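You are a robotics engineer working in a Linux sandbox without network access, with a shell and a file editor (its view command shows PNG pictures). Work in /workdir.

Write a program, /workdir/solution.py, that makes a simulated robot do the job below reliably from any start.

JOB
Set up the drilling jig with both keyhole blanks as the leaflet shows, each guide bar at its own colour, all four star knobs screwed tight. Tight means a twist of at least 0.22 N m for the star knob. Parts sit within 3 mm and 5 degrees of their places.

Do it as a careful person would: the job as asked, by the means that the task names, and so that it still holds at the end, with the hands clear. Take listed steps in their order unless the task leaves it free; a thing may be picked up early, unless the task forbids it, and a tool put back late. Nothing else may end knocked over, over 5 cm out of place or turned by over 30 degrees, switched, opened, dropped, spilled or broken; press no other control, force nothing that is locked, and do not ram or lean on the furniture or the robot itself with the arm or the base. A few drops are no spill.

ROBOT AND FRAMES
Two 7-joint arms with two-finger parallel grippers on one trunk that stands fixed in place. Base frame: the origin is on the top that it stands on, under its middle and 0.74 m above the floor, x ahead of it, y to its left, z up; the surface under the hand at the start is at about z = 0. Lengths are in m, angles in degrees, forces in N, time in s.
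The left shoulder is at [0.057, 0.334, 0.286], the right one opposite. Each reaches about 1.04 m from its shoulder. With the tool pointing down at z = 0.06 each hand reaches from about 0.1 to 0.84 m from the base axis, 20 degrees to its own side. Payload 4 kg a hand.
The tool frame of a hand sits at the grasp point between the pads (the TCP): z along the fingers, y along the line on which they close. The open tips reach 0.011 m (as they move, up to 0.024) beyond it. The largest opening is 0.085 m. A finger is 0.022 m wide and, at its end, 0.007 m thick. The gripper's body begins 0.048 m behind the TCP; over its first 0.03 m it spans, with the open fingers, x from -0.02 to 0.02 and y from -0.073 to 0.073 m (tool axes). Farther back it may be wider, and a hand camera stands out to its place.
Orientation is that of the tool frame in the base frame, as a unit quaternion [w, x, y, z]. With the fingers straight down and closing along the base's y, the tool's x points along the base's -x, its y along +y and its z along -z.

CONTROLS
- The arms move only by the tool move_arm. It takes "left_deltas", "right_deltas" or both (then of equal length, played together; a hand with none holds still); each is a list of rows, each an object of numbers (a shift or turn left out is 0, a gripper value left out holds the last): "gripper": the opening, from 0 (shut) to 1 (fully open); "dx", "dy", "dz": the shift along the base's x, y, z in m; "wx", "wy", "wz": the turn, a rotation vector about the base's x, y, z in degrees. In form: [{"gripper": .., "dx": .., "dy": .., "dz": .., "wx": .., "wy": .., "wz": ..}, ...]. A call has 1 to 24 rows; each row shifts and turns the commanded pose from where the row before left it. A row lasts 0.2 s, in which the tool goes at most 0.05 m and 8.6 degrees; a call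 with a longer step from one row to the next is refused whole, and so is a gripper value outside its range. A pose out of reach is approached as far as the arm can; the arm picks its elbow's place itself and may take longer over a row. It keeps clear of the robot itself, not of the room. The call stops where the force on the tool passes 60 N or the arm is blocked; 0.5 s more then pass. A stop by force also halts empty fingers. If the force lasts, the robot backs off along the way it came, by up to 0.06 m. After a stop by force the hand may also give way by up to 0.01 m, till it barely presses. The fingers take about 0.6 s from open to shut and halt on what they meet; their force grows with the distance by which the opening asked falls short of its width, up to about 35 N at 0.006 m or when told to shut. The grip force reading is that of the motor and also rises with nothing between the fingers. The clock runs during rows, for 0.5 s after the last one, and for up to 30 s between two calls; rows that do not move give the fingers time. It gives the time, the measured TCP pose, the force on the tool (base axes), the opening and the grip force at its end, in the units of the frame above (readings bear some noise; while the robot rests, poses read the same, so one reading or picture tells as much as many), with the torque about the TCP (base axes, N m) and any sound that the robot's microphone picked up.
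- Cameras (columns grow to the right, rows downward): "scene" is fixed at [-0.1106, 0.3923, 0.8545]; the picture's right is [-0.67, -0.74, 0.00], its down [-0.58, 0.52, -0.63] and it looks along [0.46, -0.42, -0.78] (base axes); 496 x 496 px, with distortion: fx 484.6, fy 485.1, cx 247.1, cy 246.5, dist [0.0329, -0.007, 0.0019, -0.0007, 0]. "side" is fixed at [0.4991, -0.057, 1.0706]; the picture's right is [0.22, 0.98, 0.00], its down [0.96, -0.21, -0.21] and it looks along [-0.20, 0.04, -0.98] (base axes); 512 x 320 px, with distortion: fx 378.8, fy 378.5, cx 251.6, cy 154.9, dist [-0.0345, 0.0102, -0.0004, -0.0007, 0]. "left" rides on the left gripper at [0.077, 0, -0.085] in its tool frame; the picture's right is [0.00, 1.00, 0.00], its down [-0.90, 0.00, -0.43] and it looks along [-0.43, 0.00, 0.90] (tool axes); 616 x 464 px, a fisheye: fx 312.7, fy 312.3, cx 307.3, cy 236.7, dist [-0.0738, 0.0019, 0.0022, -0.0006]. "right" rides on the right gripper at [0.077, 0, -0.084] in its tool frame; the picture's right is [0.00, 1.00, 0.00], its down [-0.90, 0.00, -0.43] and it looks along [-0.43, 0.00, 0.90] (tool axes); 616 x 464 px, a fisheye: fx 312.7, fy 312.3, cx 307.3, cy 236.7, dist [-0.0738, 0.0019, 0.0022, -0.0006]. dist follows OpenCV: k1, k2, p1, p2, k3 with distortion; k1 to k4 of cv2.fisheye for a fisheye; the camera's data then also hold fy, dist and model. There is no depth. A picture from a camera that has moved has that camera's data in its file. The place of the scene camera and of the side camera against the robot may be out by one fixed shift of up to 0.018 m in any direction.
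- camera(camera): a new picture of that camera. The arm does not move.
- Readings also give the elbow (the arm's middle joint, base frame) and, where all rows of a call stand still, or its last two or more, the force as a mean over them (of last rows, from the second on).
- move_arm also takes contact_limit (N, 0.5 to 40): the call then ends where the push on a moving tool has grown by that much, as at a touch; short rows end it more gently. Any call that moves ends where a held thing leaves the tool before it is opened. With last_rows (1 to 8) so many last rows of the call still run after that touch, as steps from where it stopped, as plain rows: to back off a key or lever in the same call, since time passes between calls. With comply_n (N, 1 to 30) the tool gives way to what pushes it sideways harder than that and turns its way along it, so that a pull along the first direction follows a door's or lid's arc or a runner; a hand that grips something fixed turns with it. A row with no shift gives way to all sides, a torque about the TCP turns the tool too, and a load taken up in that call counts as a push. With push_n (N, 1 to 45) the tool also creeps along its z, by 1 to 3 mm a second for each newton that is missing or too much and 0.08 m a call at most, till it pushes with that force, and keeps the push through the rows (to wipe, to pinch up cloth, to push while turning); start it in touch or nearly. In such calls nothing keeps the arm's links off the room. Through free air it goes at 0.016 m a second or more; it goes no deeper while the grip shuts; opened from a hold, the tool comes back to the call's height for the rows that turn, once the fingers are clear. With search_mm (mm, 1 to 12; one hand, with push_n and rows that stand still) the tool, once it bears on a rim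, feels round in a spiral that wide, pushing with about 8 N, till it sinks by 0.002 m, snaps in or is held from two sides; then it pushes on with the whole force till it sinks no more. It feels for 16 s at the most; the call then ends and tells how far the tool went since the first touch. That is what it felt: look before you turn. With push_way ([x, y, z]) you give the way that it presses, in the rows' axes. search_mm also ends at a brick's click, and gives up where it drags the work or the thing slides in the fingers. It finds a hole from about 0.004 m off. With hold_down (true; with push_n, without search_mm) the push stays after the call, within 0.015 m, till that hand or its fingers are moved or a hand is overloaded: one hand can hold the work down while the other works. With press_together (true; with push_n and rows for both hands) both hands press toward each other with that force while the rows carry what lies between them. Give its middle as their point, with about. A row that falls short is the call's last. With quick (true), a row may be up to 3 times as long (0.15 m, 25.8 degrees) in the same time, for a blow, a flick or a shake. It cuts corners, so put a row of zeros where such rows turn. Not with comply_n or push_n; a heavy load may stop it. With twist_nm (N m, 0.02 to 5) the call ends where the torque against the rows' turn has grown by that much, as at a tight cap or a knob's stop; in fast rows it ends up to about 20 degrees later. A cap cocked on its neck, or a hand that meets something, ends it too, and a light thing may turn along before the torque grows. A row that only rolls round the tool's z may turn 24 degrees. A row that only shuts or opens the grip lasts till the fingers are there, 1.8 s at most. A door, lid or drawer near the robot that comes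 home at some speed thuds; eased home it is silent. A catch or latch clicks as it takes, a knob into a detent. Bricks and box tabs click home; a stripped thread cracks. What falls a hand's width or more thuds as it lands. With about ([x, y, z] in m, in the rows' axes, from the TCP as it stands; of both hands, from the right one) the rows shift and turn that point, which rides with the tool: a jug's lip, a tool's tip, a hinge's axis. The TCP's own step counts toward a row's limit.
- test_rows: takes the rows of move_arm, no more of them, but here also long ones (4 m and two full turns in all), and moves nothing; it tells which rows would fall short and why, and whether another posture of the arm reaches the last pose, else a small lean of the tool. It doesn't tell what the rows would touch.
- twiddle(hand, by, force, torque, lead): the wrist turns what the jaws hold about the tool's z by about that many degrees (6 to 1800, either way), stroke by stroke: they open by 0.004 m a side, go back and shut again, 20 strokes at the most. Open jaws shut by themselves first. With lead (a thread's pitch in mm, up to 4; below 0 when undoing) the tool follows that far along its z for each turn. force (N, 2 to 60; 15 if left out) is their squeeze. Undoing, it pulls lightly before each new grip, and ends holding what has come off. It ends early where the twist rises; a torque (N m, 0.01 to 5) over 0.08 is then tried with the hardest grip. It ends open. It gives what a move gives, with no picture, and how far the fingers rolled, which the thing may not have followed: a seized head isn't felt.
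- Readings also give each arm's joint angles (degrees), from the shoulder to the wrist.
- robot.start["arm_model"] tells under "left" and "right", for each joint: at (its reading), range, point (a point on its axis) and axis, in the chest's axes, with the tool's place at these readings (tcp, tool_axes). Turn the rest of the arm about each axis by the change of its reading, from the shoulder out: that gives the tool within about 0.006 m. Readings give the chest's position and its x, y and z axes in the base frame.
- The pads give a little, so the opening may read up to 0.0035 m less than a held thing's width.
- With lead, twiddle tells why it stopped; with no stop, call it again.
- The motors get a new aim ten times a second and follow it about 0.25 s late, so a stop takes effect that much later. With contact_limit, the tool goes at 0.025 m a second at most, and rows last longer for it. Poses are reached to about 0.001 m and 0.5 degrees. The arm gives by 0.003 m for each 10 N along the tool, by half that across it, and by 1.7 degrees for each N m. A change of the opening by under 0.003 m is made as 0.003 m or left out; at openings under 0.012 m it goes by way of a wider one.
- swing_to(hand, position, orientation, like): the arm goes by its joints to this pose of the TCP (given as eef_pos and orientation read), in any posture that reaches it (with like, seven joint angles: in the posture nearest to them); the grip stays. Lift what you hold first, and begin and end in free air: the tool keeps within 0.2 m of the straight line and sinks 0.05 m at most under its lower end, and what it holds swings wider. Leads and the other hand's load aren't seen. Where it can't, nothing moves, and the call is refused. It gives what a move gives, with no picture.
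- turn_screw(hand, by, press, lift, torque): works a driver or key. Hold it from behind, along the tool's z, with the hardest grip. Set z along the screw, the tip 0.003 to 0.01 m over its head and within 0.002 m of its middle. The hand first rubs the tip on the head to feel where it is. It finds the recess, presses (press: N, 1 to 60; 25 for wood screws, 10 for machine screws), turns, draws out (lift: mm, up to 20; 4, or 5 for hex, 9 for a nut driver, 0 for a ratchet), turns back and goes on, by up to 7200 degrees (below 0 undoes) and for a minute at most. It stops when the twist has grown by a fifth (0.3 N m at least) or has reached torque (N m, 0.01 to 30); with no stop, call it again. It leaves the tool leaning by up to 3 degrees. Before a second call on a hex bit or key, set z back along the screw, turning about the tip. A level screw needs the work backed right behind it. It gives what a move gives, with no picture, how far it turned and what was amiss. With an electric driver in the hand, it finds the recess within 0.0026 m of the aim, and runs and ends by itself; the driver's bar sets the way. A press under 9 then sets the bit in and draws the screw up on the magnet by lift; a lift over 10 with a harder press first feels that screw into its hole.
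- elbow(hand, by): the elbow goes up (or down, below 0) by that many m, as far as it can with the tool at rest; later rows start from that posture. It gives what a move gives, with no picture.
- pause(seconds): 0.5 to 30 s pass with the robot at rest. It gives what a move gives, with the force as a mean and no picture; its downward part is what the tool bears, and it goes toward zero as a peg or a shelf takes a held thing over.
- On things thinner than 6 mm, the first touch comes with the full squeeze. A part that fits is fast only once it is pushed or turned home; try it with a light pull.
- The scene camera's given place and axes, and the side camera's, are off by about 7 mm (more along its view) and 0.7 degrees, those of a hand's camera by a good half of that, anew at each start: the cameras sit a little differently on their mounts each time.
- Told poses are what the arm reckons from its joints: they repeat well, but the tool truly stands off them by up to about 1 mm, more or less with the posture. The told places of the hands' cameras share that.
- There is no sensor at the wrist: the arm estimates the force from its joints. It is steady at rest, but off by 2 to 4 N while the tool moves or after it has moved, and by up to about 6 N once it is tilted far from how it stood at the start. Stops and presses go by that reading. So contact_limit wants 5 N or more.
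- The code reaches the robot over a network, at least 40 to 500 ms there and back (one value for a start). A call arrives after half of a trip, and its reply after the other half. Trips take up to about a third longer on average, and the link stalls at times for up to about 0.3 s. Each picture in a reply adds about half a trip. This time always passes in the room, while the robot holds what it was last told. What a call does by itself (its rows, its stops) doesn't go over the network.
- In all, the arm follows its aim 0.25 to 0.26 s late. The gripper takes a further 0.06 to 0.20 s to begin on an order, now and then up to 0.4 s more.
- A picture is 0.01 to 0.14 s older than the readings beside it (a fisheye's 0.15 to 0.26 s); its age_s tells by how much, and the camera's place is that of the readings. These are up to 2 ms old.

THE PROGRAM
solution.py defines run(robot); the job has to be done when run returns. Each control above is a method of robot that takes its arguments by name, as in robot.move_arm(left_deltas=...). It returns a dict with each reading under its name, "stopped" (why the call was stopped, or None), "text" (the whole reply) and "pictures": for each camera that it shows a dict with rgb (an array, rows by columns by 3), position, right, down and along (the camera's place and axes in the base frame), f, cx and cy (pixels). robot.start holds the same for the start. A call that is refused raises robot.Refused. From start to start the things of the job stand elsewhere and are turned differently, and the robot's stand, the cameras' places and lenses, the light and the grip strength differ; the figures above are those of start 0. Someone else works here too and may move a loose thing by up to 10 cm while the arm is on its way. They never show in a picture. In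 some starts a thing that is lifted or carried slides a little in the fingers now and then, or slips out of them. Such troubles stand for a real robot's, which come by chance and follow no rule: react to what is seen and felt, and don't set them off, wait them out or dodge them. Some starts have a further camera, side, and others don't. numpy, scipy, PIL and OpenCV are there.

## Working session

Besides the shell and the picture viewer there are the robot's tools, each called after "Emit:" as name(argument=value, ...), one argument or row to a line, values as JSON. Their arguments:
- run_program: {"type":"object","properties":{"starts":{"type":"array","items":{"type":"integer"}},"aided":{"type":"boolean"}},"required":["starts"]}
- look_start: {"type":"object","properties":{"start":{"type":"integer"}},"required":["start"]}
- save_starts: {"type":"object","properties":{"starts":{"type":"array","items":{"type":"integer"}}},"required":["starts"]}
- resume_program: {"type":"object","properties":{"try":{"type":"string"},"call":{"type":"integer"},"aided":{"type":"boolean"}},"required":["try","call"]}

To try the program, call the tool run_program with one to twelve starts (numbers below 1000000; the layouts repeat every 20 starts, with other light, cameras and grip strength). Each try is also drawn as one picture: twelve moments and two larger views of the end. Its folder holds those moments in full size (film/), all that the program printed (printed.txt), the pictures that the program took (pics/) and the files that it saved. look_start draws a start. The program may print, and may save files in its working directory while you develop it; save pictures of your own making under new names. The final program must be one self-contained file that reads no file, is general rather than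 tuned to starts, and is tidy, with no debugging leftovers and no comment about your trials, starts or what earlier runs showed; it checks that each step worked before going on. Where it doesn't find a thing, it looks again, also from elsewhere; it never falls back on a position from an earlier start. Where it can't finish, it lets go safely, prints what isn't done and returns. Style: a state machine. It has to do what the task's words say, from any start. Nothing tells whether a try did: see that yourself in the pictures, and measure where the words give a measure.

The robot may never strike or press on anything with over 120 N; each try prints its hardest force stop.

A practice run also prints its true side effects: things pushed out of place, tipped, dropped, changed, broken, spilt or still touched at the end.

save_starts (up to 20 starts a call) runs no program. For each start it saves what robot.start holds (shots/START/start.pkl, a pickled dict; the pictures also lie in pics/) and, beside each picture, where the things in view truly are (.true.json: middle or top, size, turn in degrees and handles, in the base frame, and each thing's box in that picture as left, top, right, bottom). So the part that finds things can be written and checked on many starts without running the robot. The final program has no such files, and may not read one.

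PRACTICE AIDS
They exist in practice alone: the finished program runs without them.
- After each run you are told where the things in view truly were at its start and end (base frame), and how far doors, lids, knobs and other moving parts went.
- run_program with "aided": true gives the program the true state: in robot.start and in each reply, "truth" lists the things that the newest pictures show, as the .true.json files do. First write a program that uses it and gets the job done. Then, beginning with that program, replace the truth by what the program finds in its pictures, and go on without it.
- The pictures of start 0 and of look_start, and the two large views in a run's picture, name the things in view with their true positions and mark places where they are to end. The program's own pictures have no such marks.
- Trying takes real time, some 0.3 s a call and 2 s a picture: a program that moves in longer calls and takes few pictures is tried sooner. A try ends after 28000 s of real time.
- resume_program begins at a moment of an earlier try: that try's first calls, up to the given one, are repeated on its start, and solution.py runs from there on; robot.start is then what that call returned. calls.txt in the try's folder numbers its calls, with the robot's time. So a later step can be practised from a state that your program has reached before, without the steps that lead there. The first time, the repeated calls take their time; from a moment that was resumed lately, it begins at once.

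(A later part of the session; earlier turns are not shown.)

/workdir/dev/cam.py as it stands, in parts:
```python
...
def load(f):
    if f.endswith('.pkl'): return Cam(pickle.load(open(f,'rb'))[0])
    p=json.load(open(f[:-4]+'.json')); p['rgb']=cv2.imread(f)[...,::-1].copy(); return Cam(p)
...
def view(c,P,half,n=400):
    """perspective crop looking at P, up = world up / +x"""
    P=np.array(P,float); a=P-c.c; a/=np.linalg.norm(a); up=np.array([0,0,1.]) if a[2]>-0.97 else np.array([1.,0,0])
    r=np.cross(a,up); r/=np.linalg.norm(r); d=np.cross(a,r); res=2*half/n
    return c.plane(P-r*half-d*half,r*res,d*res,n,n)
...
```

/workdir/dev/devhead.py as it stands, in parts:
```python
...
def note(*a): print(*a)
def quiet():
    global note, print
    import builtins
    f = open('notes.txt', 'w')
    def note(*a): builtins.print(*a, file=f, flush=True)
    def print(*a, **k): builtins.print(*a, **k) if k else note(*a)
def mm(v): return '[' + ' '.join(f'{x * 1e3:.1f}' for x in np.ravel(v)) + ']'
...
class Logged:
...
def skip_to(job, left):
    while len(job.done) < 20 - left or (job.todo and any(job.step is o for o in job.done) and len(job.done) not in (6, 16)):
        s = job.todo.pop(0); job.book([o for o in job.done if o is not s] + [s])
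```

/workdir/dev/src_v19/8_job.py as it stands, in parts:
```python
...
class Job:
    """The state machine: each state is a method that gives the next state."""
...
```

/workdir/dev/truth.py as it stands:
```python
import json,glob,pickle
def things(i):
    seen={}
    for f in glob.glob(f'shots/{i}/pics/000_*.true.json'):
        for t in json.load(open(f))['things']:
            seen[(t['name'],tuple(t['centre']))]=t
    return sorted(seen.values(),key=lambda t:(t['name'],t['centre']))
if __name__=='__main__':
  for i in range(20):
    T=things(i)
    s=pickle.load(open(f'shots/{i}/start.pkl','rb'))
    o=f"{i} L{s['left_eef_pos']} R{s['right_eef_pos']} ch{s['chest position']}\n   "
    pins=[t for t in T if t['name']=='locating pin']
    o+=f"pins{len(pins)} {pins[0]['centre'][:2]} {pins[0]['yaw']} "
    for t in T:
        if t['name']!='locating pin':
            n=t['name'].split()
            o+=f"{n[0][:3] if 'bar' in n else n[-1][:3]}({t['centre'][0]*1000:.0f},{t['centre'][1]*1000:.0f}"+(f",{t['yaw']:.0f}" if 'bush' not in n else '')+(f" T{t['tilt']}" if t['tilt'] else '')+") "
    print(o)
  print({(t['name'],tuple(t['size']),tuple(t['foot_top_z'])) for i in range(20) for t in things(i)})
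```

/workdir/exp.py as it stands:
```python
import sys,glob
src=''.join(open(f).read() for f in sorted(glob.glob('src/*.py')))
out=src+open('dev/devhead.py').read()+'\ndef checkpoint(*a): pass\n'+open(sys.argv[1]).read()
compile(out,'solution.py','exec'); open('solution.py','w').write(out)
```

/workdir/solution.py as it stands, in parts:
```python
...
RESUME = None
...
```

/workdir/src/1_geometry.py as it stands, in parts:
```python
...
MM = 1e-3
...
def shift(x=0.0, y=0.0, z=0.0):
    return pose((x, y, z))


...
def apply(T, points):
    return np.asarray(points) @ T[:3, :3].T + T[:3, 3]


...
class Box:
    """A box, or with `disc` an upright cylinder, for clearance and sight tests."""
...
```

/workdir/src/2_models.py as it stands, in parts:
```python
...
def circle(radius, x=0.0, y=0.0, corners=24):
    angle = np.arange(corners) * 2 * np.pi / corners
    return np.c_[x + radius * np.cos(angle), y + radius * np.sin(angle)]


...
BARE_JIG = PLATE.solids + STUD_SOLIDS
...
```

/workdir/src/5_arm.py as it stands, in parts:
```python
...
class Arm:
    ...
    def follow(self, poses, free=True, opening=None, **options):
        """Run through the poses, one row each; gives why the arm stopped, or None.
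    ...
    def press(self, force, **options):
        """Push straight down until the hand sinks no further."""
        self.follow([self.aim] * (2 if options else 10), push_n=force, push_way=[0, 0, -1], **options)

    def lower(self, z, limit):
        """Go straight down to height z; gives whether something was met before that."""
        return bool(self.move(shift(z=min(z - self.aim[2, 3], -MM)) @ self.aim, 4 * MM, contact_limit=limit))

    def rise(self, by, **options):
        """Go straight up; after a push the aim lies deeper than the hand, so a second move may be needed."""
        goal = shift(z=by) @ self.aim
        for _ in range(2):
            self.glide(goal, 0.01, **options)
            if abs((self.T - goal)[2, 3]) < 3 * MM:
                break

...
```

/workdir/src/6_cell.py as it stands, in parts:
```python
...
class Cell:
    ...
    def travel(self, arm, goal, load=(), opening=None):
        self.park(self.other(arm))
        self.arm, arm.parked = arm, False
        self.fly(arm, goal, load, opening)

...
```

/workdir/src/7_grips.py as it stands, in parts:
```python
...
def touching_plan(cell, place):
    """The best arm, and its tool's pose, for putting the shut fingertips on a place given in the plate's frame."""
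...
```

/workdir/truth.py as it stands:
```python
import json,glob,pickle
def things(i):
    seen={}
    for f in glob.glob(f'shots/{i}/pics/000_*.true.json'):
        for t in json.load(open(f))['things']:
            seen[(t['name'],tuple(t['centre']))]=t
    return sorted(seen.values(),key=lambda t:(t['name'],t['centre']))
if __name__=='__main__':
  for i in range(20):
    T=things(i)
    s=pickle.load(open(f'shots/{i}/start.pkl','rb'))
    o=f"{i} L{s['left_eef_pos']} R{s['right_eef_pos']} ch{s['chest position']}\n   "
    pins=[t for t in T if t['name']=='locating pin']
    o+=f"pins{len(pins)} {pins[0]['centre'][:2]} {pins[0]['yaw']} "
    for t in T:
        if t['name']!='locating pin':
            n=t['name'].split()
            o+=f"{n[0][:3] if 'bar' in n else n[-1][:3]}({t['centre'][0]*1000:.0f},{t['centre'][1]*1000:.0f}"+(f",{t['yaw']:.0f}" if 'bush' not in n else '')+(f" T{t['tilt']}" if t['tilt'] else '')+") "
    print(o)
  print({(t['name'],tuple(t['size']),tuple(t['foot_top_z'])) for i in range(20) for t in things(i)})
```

```bash
cd /workdir; cat src/7_grips.py; sed -n 176,270p src/6_cell.py
```

```text
# ---------------------------------------------------------------- how parts are gripped

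Grip = namedtuple("Grip", "tool width gap cost")            # tool: in the part's frame; gap: the room beside each pad
Plan = namedtuple("Plan", "cost arm grip source goal")      # source, goal: the part's pose when taken and when let go
Sighting = namedtuple("Sighting", "pose clutter neighbours")
HOVER = shift(z=0.05)
HALF_FINGER = 11 * MM
SMALL_GRIPS = {PIN: (8, 18), BUSH: (16, 10), KNOB: (30, 9.5)}       # width, and how far down the fingers go
HEADS = {PIN: 24, BUSH: 11.5, KNOB: 12}     # the length of the end by which each may be held
PIN_DIP = 1.7 * MM          # round a lying pin the fingers go this much deeper, right down on to what it lies on
FIRST_TURN = 150 * DEG      # a knob is turned this far before the fingers first let go of it


def pinch(place, yaw, pitch, width, depth, slide=0.0):
    """The tool pose with the pads on both sides of `place` and their lowest corners `depth` below it."""
    T = tool_pose((0, 0, 0), yaw, pitch)
    side = 1 if pitch >= 0 else -1
    corner = T[:3, :3] @ [side * HALF_FINGER, 0, tip_reach(width)]
    lead = side * HALF_FINGER * max(0.0, 1 - abs(pitch) / (45 * DEG)) + slide
    T[:3, 3] = place - depth * UP - lead * np.array([np.cos(yaw), np.sin(yaw), 0]) - corner
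    return T


def upright_grips(kind):
    """Grips from above."""
    pitches, slides, gap = (0, 10, -10, 20, -20, 30, -30), (0,), 3.5
    if kind is BLANK:       # one finger goes into the keyhole, the other on the sloping outer edge
        spots = [(-4.2, side * 27.5, side * 5 + flip, 0) for side in (1, -1) for flip in (0, 180)]
        width, depth, gap, pitches = 36.0, 5.5, 4.2, pitches[:3]
    elif kind in SMALL_GRIPS:
        spots, (width, depth) = [(0, 0, 0, 0)], SMALL_GRIPS[kind]
        slides = (0,) if kind is PIN else (0, 4, -4, 7, -7)
    else:
        spots = [(0, side * y, yaw, (y / 30) ** 2) for y in (0, 22, 28, 40, 55) for side in (1, -1) for yaw in (90, -90)]
        width, depth = np.ptp(kind.outline[:, 0]), 8.0
    return [Grip(pinch(np.array([x * MM, y * MM, kind.height]), yaw * DEG, pitch * DEG, width * MM, depth * MM, slide * MM),
                 width * MM, gap * MM, cost + abs(pitch) / 7 + abs(slide) / 3)
            for (x, y, yaw, cost), pitch, slide in itertools.product(spots, pitches, slides)]


def toppled_grips(kind, T):
    """Grips on a small part that is tilted as at T; the leaning ones let the hand give it a quarter turn."""
    how, rest = attitude(T), resting(kind, min(TILTS[kind], key=lambda tilt: abs(np.cos(tilt * DEG) - T[2, 2])))
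    width = np.ptp(apply(rest, RIMS[kind])[..., 1]) + 0.5 * MM
    axis = apply(rest, np.outer(kind.height - np.arange(0, HEADS[kind], 0.5) * MM, UP))
    place, grips, margin = axis.mean(axis=0), [], MM - PIN_DIP * (kind is PIN)
    for roll, yaw, pitch, slide in itertools.product((0, 11, -11) if kind is BUSH and how == LYING else (0,), (0, 180),
                                                     (0, 16, -16, 23, -23, 30, -30, 35, -45, -55), range(-10, 11, 2)):
        depth = min(place[2] - 1.4 * MM, 9 * MM) - (width / 2 + 11 * MM) * abs(roll) * DEG
        T = shift(*place) @ turn(x=roll * DEG) @ pinch(np.zeros(3), yaw * DEG, pitch * DEG, width, depth, slide * MM)
        across, _, along = apply(inverse(T), axis).T
        covered = 0.5 * MM * (np.minimum(tip_reach(width) - along, HALF_FINGER - np.abs(across)) > margin).sum()
        if covered >= 4.5 * MM:
            cost = abs(roll) / 4 + abs(pitch) / 20 + abs(slide) / 10 + penalty(covered, 0.012, 0)
            grips.append(Grip(inverse(rest) @ T, width, 4 * MM, cost))
    if how == LYING and kind is not KNOB:       # by both ends, where there is no room beside it
        middle = middle_of(kind, rest)
        for yaw, pitch in itertools.product((90, -90), (0, 15, -15, 30, -30)):
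            T = pinch(middle, yaw * DEG, pitch * DEG, kind.height, middle[2] - 1.4 * MM, HALF_FINGER * np.sign(pitch) * -0.5)
            grips.append(Grip(inverse(rest) @ T, kind.height, 4 * MM, 3 + abs(pitch) / 10))
    return grips


def twins(kind, T, period):
    """The poses in which the part looks as it does at T, when it may be turned by `period` about its axis."""
    ends = [T, T @ shift(z=kind.height) @ turn(x=np.pi)] if kind is PIN else [T]
    return [end @ turn(z=yaw) for end in ends for yaw in np.arange(0, 2 * np.pi - 1e-6, period or 15 * DEG)]


def holds_on(kind, T):
    """The ways to take the part at T, as (its pose, a grip)."""
    how = attitude(T)
    if kind not in RIMS:
        return [(T, grip) for grip in upright_grips(kind)]
    sources = [twin for twin in twins(kind, T, 2 * np.pi if how == LYING else kind.period) if abs((twin - T)[2, 2]) < 0.5]
    return list(itertools.product(sources, upright_grips(kind) if how == UPRIGHT else toppled_grips(kind, T)))


def stance_cost(cell, arm, T, opening, boxes, clutter):
    """How cramped the hand is when it grips or lets go at T."""
    def terms():
        yield IMPOSSIBLE * (T[2, 2] > -0.25)
        fingers, body = apply(T, finger_points(round(opening, 4), 3 * MM)), apply(T, BODY_POINTS)
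        yield penalty(fingers[:, 2].min(), 2 * MM, MM) + penalty(body[:, 2].min(), 15 * MM, 8 * MM)
        yield cell.reach_cost(arm, T)
        if clutter:
            yield sum(penalty(gap, 7 * MM, 0.5 * MM) for gap in clutter.distances(fingers))
            yield penalty(min(clutter.distances(body)), 15 * MM, 4 * MM)
        yield sum(penalty(gap, 7 * MM, 0.5 * MM) for gap in distances(fingers, boxes, 0.01))
        yield cell.body_cost(T, boxes) + penalty(body[:, 2].min() - LOW_THINGS * (clutter is None), 15 * MM, 4 * MM)
        yield cell.body_cost(HOVER @ T, boxes) + IMPOSSIBLE * (cell.reach_cost(arm, HOVER @ T) >= IMPOSSIBLE)

    for cost in itertools.accumulate(terms()):
        if cost >= IMPOSSIBLE:
            break
    return cost


def best_plan(cell, sighting, holds, goals, clutter=None, screwing=False, short=0.0):
    """The cheapest arm, hold and goal, or None.

    `clutter` is what stands round the goals; the hand needs room only down to `short` above them.
    """
    boxes, known = cell.obstacles(), {}
    best = Plan(IMPOSSIBLE, None, None, None, None)

    def setting_cost(arm, grip, goal, roll):
        T = shift(z=short) @ goal @ grip.tool
        key = (arm.name, *np.round(T[:3].ravel(), 3))
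        if key not in known:
            cost = stance_cost(cell, arm, T, grip.width + 5 * MM, boxes, clutter)
            known[key] = cost, arm.posture(T).joints[6] if cost < IMPOSSIBLE else 0.0
        cost, new_roll = known[key]
        return cost + 0.15 * abs(new_roll - roll) + screwing * 2 * abs(new_roll + arm.sense * FIRST_TURN / 2)

    picks = [(grip.cost + cell.change_cost(arm, source @ grip.tool), arm, source, grip)
             for arm in cell.arms if arm.calibrated for source, grip in holds]
    for cost, arm, source, grip in sorted(picks, key=lambda pick: pick[0]):
        if cost >= best.cost:
            break
        T = source @ grip.tool
        cost += stance_cost(cell, arm, T, grip.width + 2 * grip.gap, boxes + sighting.neighbours, sighting.clutter)
        cost += 4 * sum(np.allclose(T, failed, atol=0.1) and apart(T, failed) < 5 * MM for failed in cell.failed_grips)
        if cost < best.cost:
            roll = arm.posture(T).joints[6]
            for goal in goals:
                total = cost + setting_cost(arm, grip, goal, roll)
                if total < best.cost:
                    best = Plan(total, arm, grip, source, goal)
    return best if best.arm else None


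def seating_plan(cell, kind, sighting, seat):
    """A plan that takes the part straight to its seat, or None."""
    holds = holds_on(kind, sighting.pose)
    if kind is KNOB:        # it must be turned about the tool's own axis
        holds = [(source, grip) for source, grip in holds if attitude(source) == UPRIGHT and grip.cost == 0]
        return best_plan(cell, sighting, holds, twins(kind, seat, 0), screwing=True)
    short = 4 * MM if attitude(sighting.pose) == LYING else 0.0     # the fingertips push it the rest of the way
    return best_plan(cell, sighting, holds, twins(kind, seat, kind.period), short=short)


def touching_plan(cell, place):
    """The best arm, and its tool's pose, for putting the shut fingertips on a place given in the plate's frame."""
    boxes, options = cell.obstacles(), []
    for arm, yaw, pitch in itertools.product(cell.arms, np.arange(0, 360, 30) * DEG, np.array([0, 8, -8, 18, -18]) * DEG):
        T = tool_pose((0, 0, 0), heading(arm.aim) + yaw, pitch)
        T[:3, 3] = apply(arm.plate, place) - T[:3, :3] @ [np.sign(pitch) * HALF_FINGER, 0, tip_reach(0.0)]
        options.append((abs(pitch) / (4 * DEG) + cell.change_cost(arm, T) + (yaw > 0), arm, T))
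    best = IMPOSSIBLE, None, None
    for cost, arm, T in sorted(options, key=lambda option: option[0]):
        if cost < best[0]:
            best = min(best, (cost + stance_cost(cell, arm, T, 0.0, boxes, None), arm, T), key=lambda option: option[0])
    if best[1] is None:
        raise Setback("no hand can feel for the part")
    return best[1:]


def free_spots(cell, kind, seat, floor):
    """Places on the bare table with room for the part and the hand, the handiest first; each as the poses that fit there."""
    area, footprint = WORK_AREA.at(cell.plate), kind.edges.points * [1, 1, 0]
    ranked, spots = [], []
    for place in floor.grid.points(0.0)[::10, ::10].reshape(-1, 1, 3):
        if floor.distances(place)[0] > 0.03 and area.distance(place)[0] < -0.05:
            poses = [planar(*place[0, :2], yaw) for yaw in np.arange(0, 360, 30) * DEG]
            rooms = [floor.distances(apply(T, footprint))[0] for T in poses]
            hand = tool_pose(place[0] + 0.04 * UP, 0)
            slack = min(arm.posture(hand).slack for arm in cell.arms)
            ranked.append((-30 * min(max(rooms), 0.08) - 10 * min(slack, 0.05) + 5 * apart(hand, seat),
                           [T for T, room in zip(poses, rooms) if room > (0.03 if kind in RIMS else 0.02)]))
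    for _, poses in sorted(ranked, key=lambda spot: spot[0]):
        if poses and len(spots) < 5 and all(apart(poses[0], other[0]) > 0.05 for other in spots):
            spots.append(poses)
    return spots


def relay_plan(cell, kind, sighting, seat, floor):
    """A plan that sets the part down on free table, more nearly upright if need be, from where it can go on."""
    def poses_at(spot, how):
        return [T @ resting(kind, 90 * how) for T in spot] if kind in RIMS else spot

    def goes_on(spot, T):
        there = Sighting(T, floor, [])
        return seating_plan(cell, kind, there, seat) or (
            attitude(T) != UPRIGHT and best_plan(cell, there, holds_on(kind, T), poses_at(spot, attitude(T) - 1), floor))

    now, spots = attitude(sighting.pose), free_spots(cell, kind, seat, floor)
    short = 7 * MM if kind is BUSH and now == UPSIDE_DOWN else 0.0      # on its side, the fingertips reach below it
    for how, spot in itertools.product(range(max(now - 1, UPRIGHT), now + 1), spots):
        goals = poses_at(spot, how)
        while plan := best_plan(cell, sighting, holds_on(kind, sighting.pose), goals, floor, short=short):
            if goes_on(spot, plan.goal):
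                return plan
            goals = [T for T in goals if np.linalg.norm(rotation_between(T, plan.goal)) > 40 * DEG]
    return None
        self.fly(arm, goal, load, opening)

    def park(self, arm):
        """Swing an arm to its own side, as far round as it has plenty of room."""
        if arm.parked:
            return
        outward, places = np.sign(arm.shoulder[1] - self.other(arm).shoulder[1]), []
        for radius, z in [(0.3, 0.3), (0.22, 0.43)]:
            for bearing in np.arange(-45, 91, 15):
                place = apply(planar(*arm.shoulder[:2], outward * bearing * DEG), [radius, 0, z])
                poses = [tool_pose(place, yaw) for yaw in np.arange(0, 360, 20) * DEG]
                costs = [self.reach_cost(arm, T) + self.change_cost(arm, T) + self.air_cost(T) for T in poses]
                if np.median(costs) > 8:
                    break
                places.append((-bearing, z, poses[np.argmin(costs)]))
        for *_, T in sorted(places, key=lambda place: place[:2])[:4]:
            try:
                self.fly(arm, T)
                arm.parked = True
                return
            except Setback as setback:
                print("parking elsewhere:", setback)
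        raise Setback(f"the {arm.name} arm can't move aside")

    # ------------------------------------------------------------ looking

    def look(self):
        """A picture by the working hand, once it is at rest."""
        arm = self.arm
        arm.call("pause", seconds=0.5)
        data = arm.call("camera", camera=arm.name)["pictures"][arm.name]
        in_the_way = placed(finger_boxes(arm.opening) + [PALM], arm.T) + self.other(arm).solids()[:2]
        return Picture(data, arm.mount, arm.grey, in_the_way)

    def view(self, point, height):
        """A picture from about `height` straight above the point, by whichever hand gets there best."""
        options = []
        for yaw, (extra, back, pitch, cost) in itertools.product(
                np.arange(0, 360, 15) * DEG + self.random.uniform(0, 15 * DEG),
                [(0, 0, -12, 0), (0.04, 0, -12, 1), (0.02, 0.025, 0, 1.5), (0.05, -0.02, -25, 3), (0.09, 0.02, -8, 3),
                 (0.04, 0.08, 12, 5), (0.06, 0.13, 25, 8)]):
            T = tool_pose((0, 0, 0), yaw, pitch * DEG)
            eye = apply(planar(*point[:2], yaw), [-back, 0, height + extra])
            T[:3, 3] = eye - T[:3, :3] @ CAMERA_AT
            options += [(cost + self.reach_cost(arm, T) + self.change_cost(arm, T), arm, T)
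                        for arm in self.arms if arm.calibrated]
        chosen = []
        for arm in self.arms:
            costed = []
            for cost, _, T in sorted((option for option in options if option[1] is arm), key=lambda option: option[0]):
                if cost < IMPOSSIBLE and sum(other[0] < cost for other in costed) < 2:
                    costed.append((cost + self.air_cost(T), arm, T))
            chosen += sorted(costed, key=lambda option: option[0])[:2]
        for cost, arm, T in sorted(chosen, key=lambda option: option[0]):
            if cost < IMPOSSIBLE:
                try:
                    self.travel(arm, T, opening=FULL_OPENING)
                    return self.look()
                except Setback as setback:
                    print("looking from elsewhere:", setback)
        raise Setback("no hand can look there")

    def calibrate(self, arm):
        """Turn the wrist alone above the plate to learn how the camera sits; gives the pictures."""
        toward = unit(np.r_[(arm.shoulder - self.plate[:3, 3])[:2], 0])
        places = [np.r_[self.plate[:2, 3], 0.19] + toward * d for d in (0, 0.03, -0.03, 0.06, -0.06, 0.09, 0.12, 0.15)]
        places = [place for place in places if arm.posture(tool_pose(place, 0)).slack > 0.03]
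        if not places:
            raise Setback("the plate is out of reach")
        bearing = arm.bearing(tool_pose(places[0], 0))
        rolls = np.array([125, 0, -125]) * DEG * np.sign(arm.joints[6] + 1e-6)
        goals = [tool_pose(places[0], bearing + np.pi - arm.sense * roll) for roll in rolls]
        self.travel(arm, goals[0], opening=FULL_OPENING)
        joints, views = arm.posture(goals[0]).joints, []
        for roll, goal in zip(rolls, goals):
            arm.swing(goal, np.r_[joints[:6], roll])
            picture = self.look()
            found = measure_plate(picture, self.plate)
            if found is not None:
                views.append((picture, found))
        if len(views) < 2:
            raise Setback("the plate isn't in the pictures")
        mount, plate, error = solve_mount(views)
        note(f"{arm.name} camera: {mm(mount[:3, 3])} plate {show(plate)} {error:.2f} {len(views)}")  # DEV
        if error > 0.6:
            raise Setback("the pictures of the plate disagree")
        middle = apply(plate, np.c_[circle(25 * MM), np.full(24, PLATE_TOP * MM)])
        arm.mount, arm.grey = mount, np.median([picture.colour_at(middle) for picture, _ in views
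                                                if picture.shows(middle).any()], axis=0)
        self.plate = arm.plate = planar(*plate[:2, 3], heading(plate))
        arm.calibrated = True
        for picture, _ in views:
            picture.regrade(arm.grey)
        return [picture for picture, _ in views]
```

```bash
cd /workdir; cp -r src dev/src_v33; cat > dev/mk8.py <<'E'
# mk8.py RUN CK CALL ARM BODYFILE: an experiment with the calibration of a checkpoint
import sys,pickle
run,ck,call,arm,body=sys.argv[1:6]
d=pickle.load(open(f'runs/{run}/ck{ck}.pkl','rb')); d['n']=int(call); d['arm']=arm
for k,a in d['arms'].items(): a['parked']= k!=arm
open('dev/e8.py','w').write(f'''RESUME = {pickle.dumps(d)!r}
def truth(job, *names):
    r = job.robot.camera(camera=job.arm.name)
    tr = r.get('truth') or []
    if isinstance(tr, dict): tr = [x for v in tr.values() for x in (v if isinstance(v, list) else [v])]
    for t in tr:
        if any(n in str(t) for n in names): note('  T', {{k: v for k, v in t.items() if k not in ('box', 'size')}} if isinstance(t, dict) else t)
def run(robot):
    robot = Logged(robot); quiet(); job = Job(robot); d = pickle.loads(RESUME); c = job.cell
    robot.n = d['n']; c.plate, c.leaflets = d['plate'], [Box(*b) for b in d['leaflets']]
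    for a in c.arms:
        a.__dict__.update(d['arms'][a.name])
        if a.name == d['arm']: c.arm = a
    skip_to(job, d['todo'])
    body(job, c)
'''+open(body).read())
E
cat > dev/b1.py <<'E'
def touch(job, c, place, forces=()):
    arm, T = touching_plan(c, np.array(place) * MM)
    c.travel(arm, shift(z=0.03) @ T, opening=0.0)
    arm.lower(T[2, 3] - 4 * MM, 6)
    note('touch', place, mm((arm.T - T)[:3, 3]), arm.force)
    for f in forces:
        arm.press(f); note('   press', f, mm((arm.T - T)[:3, 3]), arm.force)
    arm.rise(0.035)
def body(job, c):
    c.view(apply(c.plate, [0.1, 0.045, 0]), 0.2); truth(job, 'bush', 'bar')
    c.view(apply(c.plate, [0.047, 0.13, 0]), 0.2); truth(job, 'bush', 'bar')
    touch(job, c, (47, 45.2, 68.5))
    touch(job, c, (47, -20, 57)); touch(job, c, (47, 18, 57), (25, 45))
    touch(job, c, (47, 45.2, 68.5), (25, 45))
    c.view(apply(c.plate, [0.1, 0.045, 0]), 0.2); truth(job, 'bush', 'bar')
E
python3 dev/mk8.py 033_start116 12 440 left dev/b1.py; python3 exp.py dev/e8.py
```

```text
(no output)
```

Emit:
resume_program(
  try="runs/033_start116",
  call=440,
  aided=true,
)

```text
start 116: the program crashed; ended at 1041 s after 16 calls; force stops 0; side effects: none; picture: runs/034_start116/film.png
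truly, at the start (base frame, m): locating pin middle [0.412, 0.161, 0.028], turned -90.0 degrees; locating pin middle [0.412, 0.125, 0.028], turned -90.0 degrees; locating pin middle [0.412, 0.089, 0.028], turned -90.0 degrees; locating pin middle [0.448, 0.161, 0.028], turned -90.0 degrees; locating pin middle [0.448, 0.125, 0.028], turned -90.0 degrees; locating pin middle [0.448, 0.089, 0.028], turned -90.0 degrees; backing strip middle [0.112, -0.175, 0.005], turned 140.0 degrees; keyhole blank middle [0.25, 0.233, 0.023], turned -90.0 degrees; blue guide bar middle [0.28, -0.223, 0.014], turned -86.0 degrees; drill bush middle [0.428, -0.082, 0.011], turned -9.0 degrees; drill bush middle [0.378, 0.119, 0.011], turned 126.0 degrees; backing strip middle [0.232, -0.2, 0.005], turned -90.0 degrees; keyhole blank middle [0.25, 0.357, 0.023], turned 90.0 degrees; red guide bar middle [0.343, -0.198, 0.014], turned -83.0 degrees; drill bush middle [0.368, 0.173, 0.011], turned -118.0 degrees; drill bush middle [0.441, 0.04, 0.011], turned -34.0 degrees
truly, at the end (base frame, m): locating pin middle [0.194, -0.004, 0.028], turned -165.0 degrees; locating pin middle [0.336, -0.017, 0.028], turned -102.0 degrees; locating pin middle [0.336, 0.097, 0.028], turned -104.0 degrees; locating pin middle [0.336, 0.04, 0.028], turned -117.0 degrees; locating pin middle [0.194, 0.085, 0.028], turned -105.0 degrees; locating pin middle [0.192, 0.04, 0.028], turned -120.0 degrees; backing strip middle [0.218, 0.039, 0.023], turned 90.0 degrees; keyhole blank middle [0.265, 0.041, 0.033], turned -90.0 degrees; blue guide bar middle [0.217, 0.039, 0.043], turned -90.0 degrees; drill bush middle [0.428, -0.082, 0.011], turned -9.0 degrees; drill bush middle [0.312, 0.086, 0.062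], turned 120.0 degrees; backing strip middle [0.311, 0.039, 0.023], turned -90.0 degrees; keyhole blank middle [0.266, 0.04, 0.042], turned -90.0 degrees; red guide bar middle [0.312, 0.041, 0.047], turned -90.0 degrees; drill bush middle [0.368, 0.173, 0.011], turned -118.0 degrees; drill bush middle [0.441, 0.04, 0.011], turned -34.0 degrees
Traceback (most recent call last):
  File "solution.py", line 2091, in run
    body(job, c)
    ~~~~^^^^^^^^
  File "solution.py", line 2104, in body
    touch(job, c, (47, -20, 57)); touch(job, c, (47, 18, 57), (25, 45))
    ~~~~~^^^^^^^^^^^^^^^^^^^^^^^
  File "solution.py", line 2093, in touch
    arm, T = touching_plan(c, np.array(place) * MM)
             ~~~~~~~~~~~~~^^^^^^^^^^^^^^^^^^^^^^^^^
  File "solution.py", line 1444, in touching_plan
    raise Setback("no hand can feel for the part")
<run_path>.Setback: no hand can feel for the part
```

```bash
cd /workdir; cat runs/034_start116/notes.txt | cut -c1-250; ls runs/034_start116/pics | tail; cat dev/pv.py; grep -n "def " dev/lib.py
```

```text
  T {'name': 'blue guide bar', 'centre': [0.217, 0.039, 0.043], 'yaw': -90.0, 'tilt': 0, 'foot_top_z': [0.028, 0.057]}
  T {'name': 'drill bush', 'centre': [0.428, -0.082, 0.011], 'yaw': -9.0, 'tilt': 0, 'foot_top_z': [0.0, 0.021]}
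  T {'name': 'drill bush', 'centre': [0.312, 0.086, 0.062], 'yaw': 120.0, 'tilt': 1, 'foot_top_z': [0.052, 0.073]}
  T {'name': 'red guide bar', 'centre': [0.312, 0.041, 0.047], 'yaw': -90.0, 'tilt': 1, 'foot_top_z': [0.032, 0.062]}
  T {'name': 'drill bush', 'centre': [0.368, 0.173, 0.011], 'yaw': -118.0, 'tilt': 0, 'foot_top_z': [0.0, 0.021]}
  T {'name': 'drill bush', 'centre': [0.441, 0.04, 0.011], 'yaw': -34.0, 'tilt': 0, 'foot_top_z': [0.0, 0.021]}
  T {'name': 'blue guide bar', 'centre': [0.217, 0.039, 0.043], 'yaw': -90.0, 'tilt': 0, 'foot_top_z': [0.028, 0.057]}
  T {'name': 'drill bush', 'centre': [0.428, -0.082, 0.011], 'yaw': -9.0, 'tilt': 0, 'foot_top_z': [0.0, 0.021]}
  T {'name': 'drill bush', 'centre': [0.312, 0.086, 0.062], 'yaw': 120.0, 'tilt': 1, 'foot_top_z': [0.052, 0.073]}
  T {'name': 'red guide bar', 'centre': [0.312, 0.041, 0.047], 'yaw': -90.0, 'tilt': 1, 'foot_top_z': [0.032, 0.062]}
  T {'name': 'drill bush', 'centre': [0.368, 0.173, 0.011], 'yaw': -118.0, 'tilt': 0, 'foot_top_z': [0.0, 0.021]}
  T {'name': 'drill bush', 'centre': [0.441, 0.04, 0.011], 'yaw': -34.0, 'tilt': 0, 'foot_top_z': [0.0, 0.021]}
touch (47, 45.2, 68.5) [-0.8 0.2 4.6] [-0.1 -0.2  0.7]
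496_left.json
496_left.png
497_left.json
497_left.png
502_left.json
502_left.png
503_left.json
503_left.png
# pv.py RUN:call,call ... 
import sys;sys.path.insert(0,'dev')
from lib import *
ims=[]
for a in sys.argv[1:]:
    run,cs=a.split(':'); S=shots(run)
    for c in cs.split(','):
        c=min(k for k in S if k>=int(c)); im=data(f'runs/{run}/pics/{S[c]}.png')['rgb']; cv2.putText(im,str(c),(5,25),0,0.8,(0,255,0),2); ims.append(im)
sheet(ims,min(3,len(ims)),k=0.75 if len(ims)>2 else 1)
4:def start(i): return pickle.load(open(f'shots/{i}/start.pkl','rb'))
8:def data(f):
10:def clsim(p):
15:def album(run):
24:def tool_of(p): return p.told@inverse(CAM_IN_TOOL)
25:def pic(run,name,opening=0.085):
29:def crop(p,P,half,k,*pts,gain=1.0):
37:def ring(T,r,x,y,z): return apply(T,np.c_[circle(r,x,y),np.full(24,z)]*MM)
38:def shots(run):
43:def picat(run,call,opening=0.085): return pic(run,shots(run)[call],opening)
44:def sheet(ims,cols,f='/tmp/a.png',k=1):
```

```bash
cd /workdir; python3 - <<'E'
import cv2,numpy as np
ims=[cv2.imread(f'runs/034_start116/pics/{n}_left.png') for n in (496,502)]
ims=[cv2.resize(np.clip(i[60:440,110:510]*1.5,0,255).astype(np.uint8),None,fx=2,fy=2,interpolation=cv2.INTER_CUBIC) for i in ims]
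cv2.imwrite('/tmp/a.png',np.hstack(ims))
E
```

```text
(no output)
```

View /tmp/a.png

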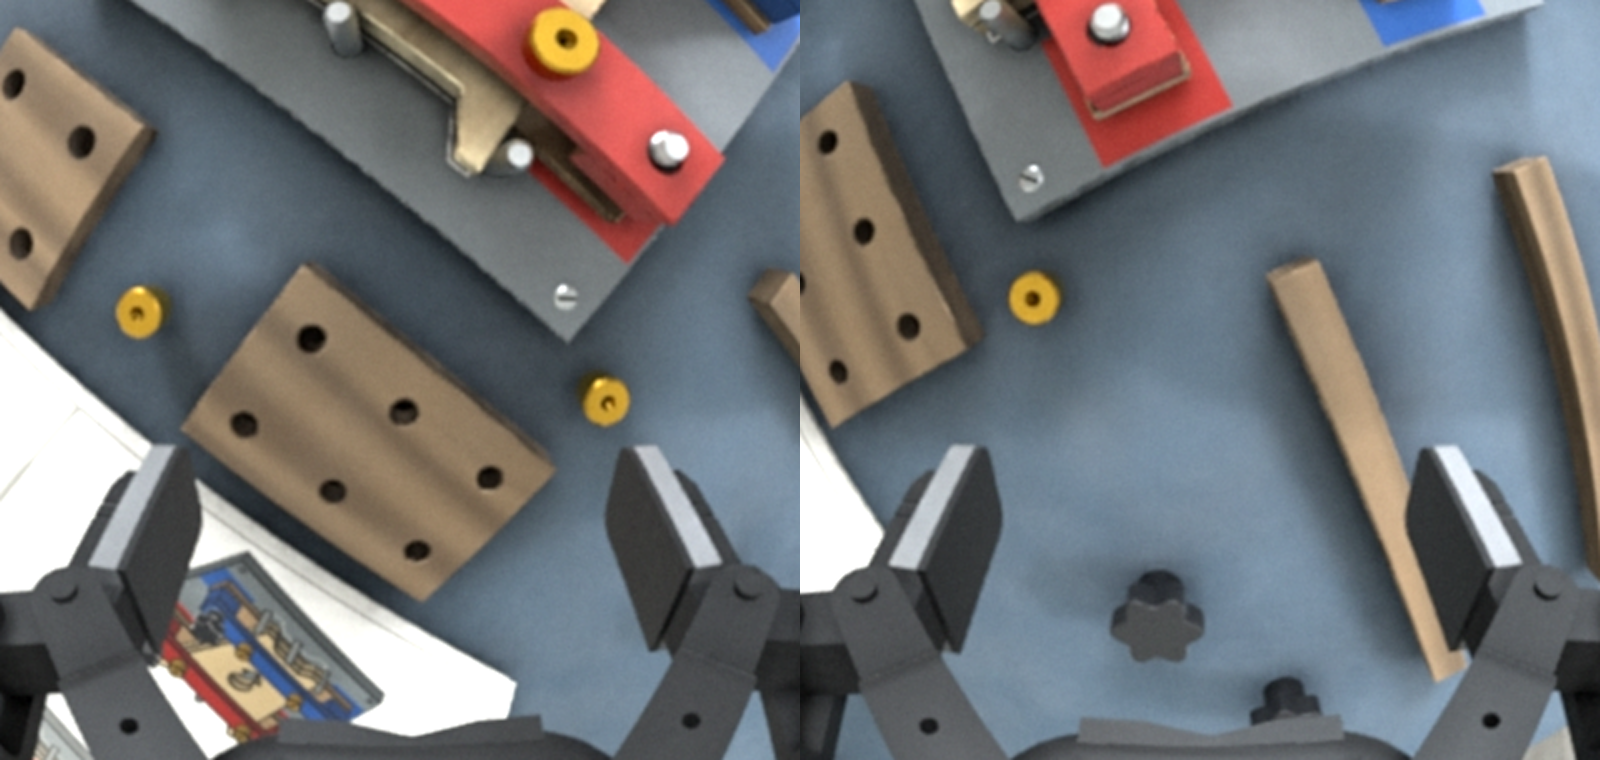

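```bash
cd /workdir; cat > dev/b0.py <<'E'
def rub(arm, force, radius):
    way = np.vstack([np.tile(circle(radius, corners=8), (2, 1)), np.zeros((3, 2))])
    arm.follow([shift(*p) @ arm.aim for p in way], push_n=force, push_way=[0, 0, -1])
def touch(job, c, place, acts=()):
    jig, c.jig = c.jig, BARE_JIG
    arm, T = touching_plan(c, np.array(place) * MM); c.jig = jig
    c.travel(arm, shift(z=0.03) @ T, opening=0.0)
    arm.lower(T[2, 3] - 4 * MM, 6)
    note('touch', place, mm((arm.T - T)[:3, 3]), arm.force)
    for f, r in acts:
        rub(arm, f, r * MM) if r else arm.press(f)
        note('   press', f, r, mm((arm.T - T)[:3, 3]), arm.force)
    arm.rise(0.035)
E
cat dev/b0.py > dev/b1.py; cat >> dev/b1.py <<'E'
def body(job, c):
    touch(job, c, (47, 0, 57), [(10, 2.5), (10, 4), (20, 4)])
    touch(job, c, (47, 45.2, 68.5), [(25, 0)])
    c.view(apply(c.plate, [0.047, 0.0, 0]), 0.25); truth(job, 'bush', 'bar', 'blank')
E
python3 dev/mk8.py 033_start116 12 440 left dev/b1.py; python3 exp.py dev/e8.py
```

```text
(no output)
```

Emit:
resume_program(
  try="runs/033_start116",
  call=440,
  aided=true,
)

```text
start 116: the program ran to its end; ended at 1055 s after 19 calls; force stops 0; side effects: none; picture: runs/035_start116/film.png
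truly, at the start (base frame, m): locating pin middle [0.412, 0.161, 0.028], turned -90.0 degrees; locating pin middle [0.412, 0.125, 0.028], turned -90.0 degrees; locating pin middle [0.412, 0.089, 0.028], turned -90.0 degrees; locating pin middle [0.448, 0.161, 0.028], turned -90.0 degrees; locating pin middle [0.448, 0.125, 0.028], turned -90.0 degrees; locating pin middle [0.448, 0.089, 0.028], turned -90.0 degrees; backing strip middle [0.112, -0.175, 0.005], turned 140.0 degrees; keyhole blank middle [0.25, 0.233, 0.023], turned -90.0 degrees; blue guide bar middle [0.28, -0.223, 0.014], turned -86.0 degrees; drill bush middle [0.428, -0.082, 0.011], turned -9.0 degrees; drill bush middle [0.378, 0.119, 0.011], turned 126.0 degrees; backing strip middle [0.232, -0.2, 0.005], turned -90.0 degrees; keyhole blank middle [0.25, 0.357, 0.023], turned 90.0 degrees; red guide bar middle [0.343, -0.198, 0.014], turned -83.0 degrees; drill bush middle [0.368, 0.173, 0.011], turned -118.0 degrees; drill bush middle [0.441, 0.04, 0.011], turned -34.0 degrees
truly, at the end (base frame, m): locating pin middle [0.194, -0.004, 0.028], turned -165.0 degrees; locating pin middle [0.336, -0.017, 0.028], turned -102.0 degrees; locating pin middle [0.336, 0.097, 0.028], turned -104.0 degrees; locating pin middle [0.336, 0.04, 0.028], turned -117.0 degrees; locating pin middle [0.194, 0.085, 0.028], turned -105.0 degrees; locating pin middle [0.192, 0.04, 0.028], turned -120.0 degrees; backing strip middle [0.217, 0.039, 0.023], turned 90.0 degrees; keyhole blank middle [0.265, 0.041, 0.033], turned -90.0 degrees; blue guide bar middle [0.217, 0.04, 0.043], turned -90.0 degrees; drill bush middle [0.428, -0.082, 0.011], turned -9.0 degrees; drill bush middle [0.311, 0.084, 0.059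], turned 102.0 degrees; backing strip middle [0.311, 0.04, 0.023], turned -90.0 degrees; keyhole blank middle [0.265, 0.04, 0.042], turned -90.0 degrees; red guide bar middle [0.311, 0.039, 0.043], turned -90.0 degrees; drill bush middle [0.368, 0.173, 0.011], turned -118.0 degrees; drill bush middle [0.441, 0.04, 0.011], turned -34.0 degrees
```

```bash
cd /workdir; cat runs/035_start116/notes.txt | cut -c1-200; dev/lg 033_start112 574 588 170; cat dev/b0.py > dev/b1.py; cat >> dev/b1.py <<'E'
def body(job, c):
    c.view(apply(c.plate, [-0.07, -0.03, 0]), 0.22); truth(job, 'bush', 'bar', 'blank')
    touch(job, c, (-47, -37, 68.5), [(45, 0), (20, 2), (45, 0), (20, 3), (45, 0)])
    c.view(apply(c.plate, [-0.07, -0.03, 0]), 0.22); truth(job, 'bush', 'bar', 'blank')
E
python3 dev/mk8.py 033_start112 15 587 left dev/b1.py; python3 exp.py dev/e8.py
```

```text
touch (47, 0, 57) [0.1 0.6 4.2] [0.2 0.3 0.5]
   press 10 2.5 [1.9 -0.1 0.2] [2.3 0.6 8.2]
   press 10 4 [0.7 -1.6 0.2] [-1.5  0.6  9.8]
   press 20 4 [1.1 -1.6 0.2] [ 0.6  4.6 18.3]
touch (47, 45.2, 68.5) [0.4 -0.7 4.7] [0.7 0.5 1.7]
   press 25 0 [3.6 1.7 1.4] [ 2.5  7.9 24.9]
  T {'name': 'keyhole blank', 'centre': [0.265, 0.041, 0.033], 'yaw': -90.0, 'tilt': 0, 'foot_top_z': [0.028, 0.038]}
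  T {'name': 'blue guide bar', 'centre': [0.217, 0.04, 0.043], 'yaw': -90.0, 'tilt': 0, 'foot_top_z': [0.028, 0.057]}
  T {'name': 'drill bush', 'centre': [0.428, -0.082, 0.011], 'yaw': -9.0, 'tilt': 0, 'foot_top_z': [0.0, 0.021]}
  T {'name': 'drill bush', 'centre': [0.311, 0.084, 0.059], 'yaw': 102.0, 'tilt': 2, 'foot_top_z': [0.048, 0.07]}
  T {'name': 'keyhole blank', 'centre': [0.265, 0.04, 0.042], 'yaw': -90.0, 'tilt': 0, 'foot_top_z': [0.038, 0.047]}
  T {'name': 'red guide bar', 'centre': [0.311, 0.039, 0.043], 'yaw': -90.0, 'tilt': 0, 'foot_top_z': [0.028, 0.057]}
  T {'name': 'drill bush', 'centre': [0.368, 0.173, 0.011], 'yaw': -118.0, 'tilt': 0, 'foot_top_z': [0.0, 0.021]}
  T {'name': 'drill bush', 'centre': [0.441, 0.04, 0.011], 'yaw': -34.0, 'tilt': 0, 'foot_top_z': [0.0, 0.021]}
574 camera left
575 t=1465.4 left: 1rows dz=-8.2 -> [217.3 -97.1 99.0] F [0.6 -0.5 1.6] open 0.0159 
576 t=1467.3 left: 5rows dz=-19.4 contact_limit: 8 -> [216.4 -97.7 91.3] F [-0.8 1.1 0.1] open 0.0159 
577 t=1468.7 left: 3rows dz=-11.5 contact_limit: 8 -> [216.4 -97.8 91.2] F [-0.9 1.1 0.3] open 0.0159 
578 t=1480.1 left: 2rows push_n: 12 push_way: [0 0 -1] search_mm: 4 -> [215.5 -95.6 88.6] F [0.3 -0.7 -0.4] open 0.0159 
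579 t=1481.7 left: 3rows dz=-8.8 contact_limit: 8 -> [215.5 -95.6 88.6] F [0.2 -0.2 0.1] open 0.0159 
580 t=1483.0 left: 1rows g=0.24705882352941178 -> [215.5 -95.5 88.5] F [0.2 -0.3 -0.6] open 0.0216 
581 t=1484.8 left: 4rows dz=35.0 -> [215.4 -95.4 123.9] F [0.5 -0.4 -0.4] open 0.0216 
582 t=1486.0 left: 1rows dx=1.0 dy=-2.2 dz=-14.5 wx=1.3 wy=0.5 g=0.0 -> [216.7 -97.5 109.3] F [0.7 0.0 0.4] open 0.0 
583 t=1488.0 left: 6rows dz=-20.9 contact_limit: 6 -> [215.8 -97.2 98.2] F [0.9 0.7 1.5] open 0.0 
584 t=1490.9 left: 10rows push_n: 25 push_way: [0 0 -1] -> [217.6 -101.4 96.4] F [-0.5 4.1 25.0] open 0.0 
585 t=1493.9 left: 10rows push_n: 45 push_way: [0 0 -1] -> [217.4 -100.8 95.2] F [-2.8 9.1 44.2] open 0.0 
586 t=1495.6 left: 3rows dz=25.0 -> [216.0 -97.5 96.7] F [1.8 -0.2 -0.4] open 0.0 
587 t=1497.2 left: 3rows dx=1.3 dy=-3.0 dz=21.4 wx=-0.5 -> [218.0 -100.3 118.0] F [2.0 0.1 -0.6] open 0.0 
588 t=1498.7 left: 1rows g=0.24705882352941178 -> [218.0 -100.4 118.0] F [2.0 -0.1 -0.6] open 0.0207 
```

Emit:
resume_program(
  try="runs/033_start112",
  call=587,
  aided=true,
)

```text
start 112: the program ran to its end; ended at 1536 s after 20 calls; force stops 0; side effects: none; picture: runs/036_start112/film.png
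truly, at the start (base frame, m): locating pin middle [0.412, 0.061, 0.028], turned -90.0 degrees; locating pin middle [0.412, 0.025, 0.028], turned -90.0 degrees; locating pin middle [0.412, -0.011, 0.028], turned -90.0 degrees; locating pin middle [0.448, 0.061, 0.028], turned -90.0 degrees; locating pin middle [0.448, 0.025, 0.028], turned -90.0 degrees; locating pin middle [0.448, -0.011, 0.028], turned -90.0 degrees; backing strip middle [0.415, -0.331, 0.005], turned -80.0 degrees; keyhole blank middle [0.25, 0.133, 0.023], turned -90.0 degrees; blue guide bar middle [0.293, -0.3, 0.014], turned -87.0 degrees; drill bush middle [0.376, 0.023, 0.011], turned 126.0 degrees; drill bush middle [0.191, -0.267, 0.011], turned 29.0 degrees; backing strip middle [0.097, -0.096, 0.005], turned 97.0 degrees; keyhole blank middle [0.25, 0.257, 0.023], turned 90.0 degrees; red guide bar middle [0.339, -0.301, 0.014], turned -91.0 degrees; drill bush middle [0.383, -0.022, 0.011], turned 60.0 degrees; drill bush middle [0.375, 0.127, 0.011], turned -64.0 degrees
truly, at the end (base frame, m): locating pin middle [0.192, -0.06, 0.028], turned -75.0 degrees; locating pin middle [0.336, -0.117, 0.028], turned -78.0 degrees; locating pin middle [0.336, -0.003, 0.028], turned -90.0 degrees; locating pin middle [0.337, -0.06, 0.028], turned -91.0 degrees; locating pin middle [0.194, -0.016, 0.028], turned -57.0 degrees; locating pin middle [0.194, -0.104, 0.028], turned -75.0 degrees; backing strip middle [0.217, -0.059, 0.023], turned -90.0 degrees; keyhole blank middle [0.267, -0.061, 0.033], turned -90.0 degrees; blue guide bar middle [0.217, -0.061, 0.043], turned -90.0 degrees; drill bush middle [0.312, -0.106, 0.058], turned 106.0 degrees; drill bush middle [0.217, -0.024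, 0.058], turned 41.0 degrees; backing strip middle [0.312, -0.06, 0.023], turned 90.0 degrees; keyhole blank middle [0.266, -0.06, 0.042], turned -90.0 degrees; red guide bar middle [0.312, -0.061, 0.043], turned -90.0 degrees; drill bush middle [0.312, -0.016, 0.058], turned 53.0 degrees; drill bush middle [0.218, -0.098, 0.058], turned -95.0 degrees
```

```bash
cd /workdir; cat runs/036_start112/notes.txt | cut -c1-200
```

```text
  T {'name': 'keyhole blank', 'centre': [0.266, -0.061, 0.033], 'yaw': -90.0, 'tilt': 0, 'foot_top_z': [0.028, 0.038]}
  T {'name': 'blue guide bar', 'centre': [0.216, -0.059, 0.043], 'yaw': -90.0, 'tilt': 0, 'foot_top_z': [0.028, 0.057]}
  T {'name': 'drill bush', 'centre': [0.312, -0.106, 0.058], 'yaw': 106.0, 'tilt': 0, 'foot_top_z': [0.048, 0.069]}
  T {'name': 'drill bush', 'centre': [0.216, -0.022, 0.058], 'yaw': 41.0, 'tilt': 0, 'foot_top_z': [0.048, 0.069]}
  T {'name': 'keyhole blank', 'centre': [0.266, -0.06, 0.042], 'yaw': -90.0, 'tilt': 0, 'foot_top_z': [0.038, 0.047]}
  T {'name': 'red guide bar', 'centre': [0.312, -0.061, 0.043], 'yaw': -90.0, 'tilt': 0, 'foot_top_z': [0.028, 0.057]}
  T {'name': 'drill bush', 'centre': [0.311, -0.016, 0.058], 'yaw': 53.0, 'tilt': 0, 'foot_top_z': [0.048, 0.069]}
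  T {'name': 'drill bush', 'centre': [0.217, -0.097, 0.061], 'yaw': -95.0, 'tilt': 11, 'foot_top_z': [0.048, 0.073]}
touch (-47, -37, 68.5) [-0.1 0.9 3.8] [0.7 0.9 1.6]
   press 45 0 [-0.6 0.8 -0.4] [-5.5 14.2 43.8]
   press 20 2 [-0.4 0.8 -0.3] [-2.3  8.4 20.5]
   press 45 0 [-0.4 0.9 -0.4] [-4.8 15.6 45. ]
   press 20 3 [-0.1 0.8 -0.3] [-1.5  7.6 19.9]
   press 45 0 [-0.1 0.8 -0.4] [-4.  14.7 44.3]
  T {'name': 'keyhole blank', 'centre': [0.267, -0.061, 0.033], 'yaw': -90.0, 'tilt': 0, 'foot_top_z': [0.028, 0.038]}
  T {'name': 'blue guide bar', 'centre': [0.217, -0.061, 0.043], 'yaw': -90.0, 'tilt': 0, 'foot_top_z': [0.028, 0.057]}
  T {'name': 'drill bush', 'centre': [0.312, -0.106, 0.058], 'yaw': 106.0, 'tilt': 0, 'foot_top_z': [0.048, 0.069]}
  T {'name': 'drill bush', 'centre': [0.217, -0.024, 0.058], 'yaw': 41.0, 'tilt': 0, 'foot_top_z': [0.048, 0.069]}
  T {'name': 'keyhole blank', 'centre': [0.266, -0.06, 0.042], 'yaw': -90.0, 'tilt': 0, 'foot_top_z': [0.038, 0.047]}
  T {'name': 'red guide bar', 'centre': [0.312, -0.061, 0.043], 'yaw': -90.0, 'tilt': 0, 'foot_top_z': [0.028, 0.057]}
  T {'name': 'drill bush', 'centre': [0.312, -0.016, 0.058], 'yaw': 53.0, 'tilt': 0, 'foot_top_z': [0.048, 0.069]}
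  T {'name': 'drill bush', 'centre': [0.218, -0.098, 0.058], 'yaw': -95.0, 'tilt': 0, 'foot_top_z': [0.048, 0.069]}
```

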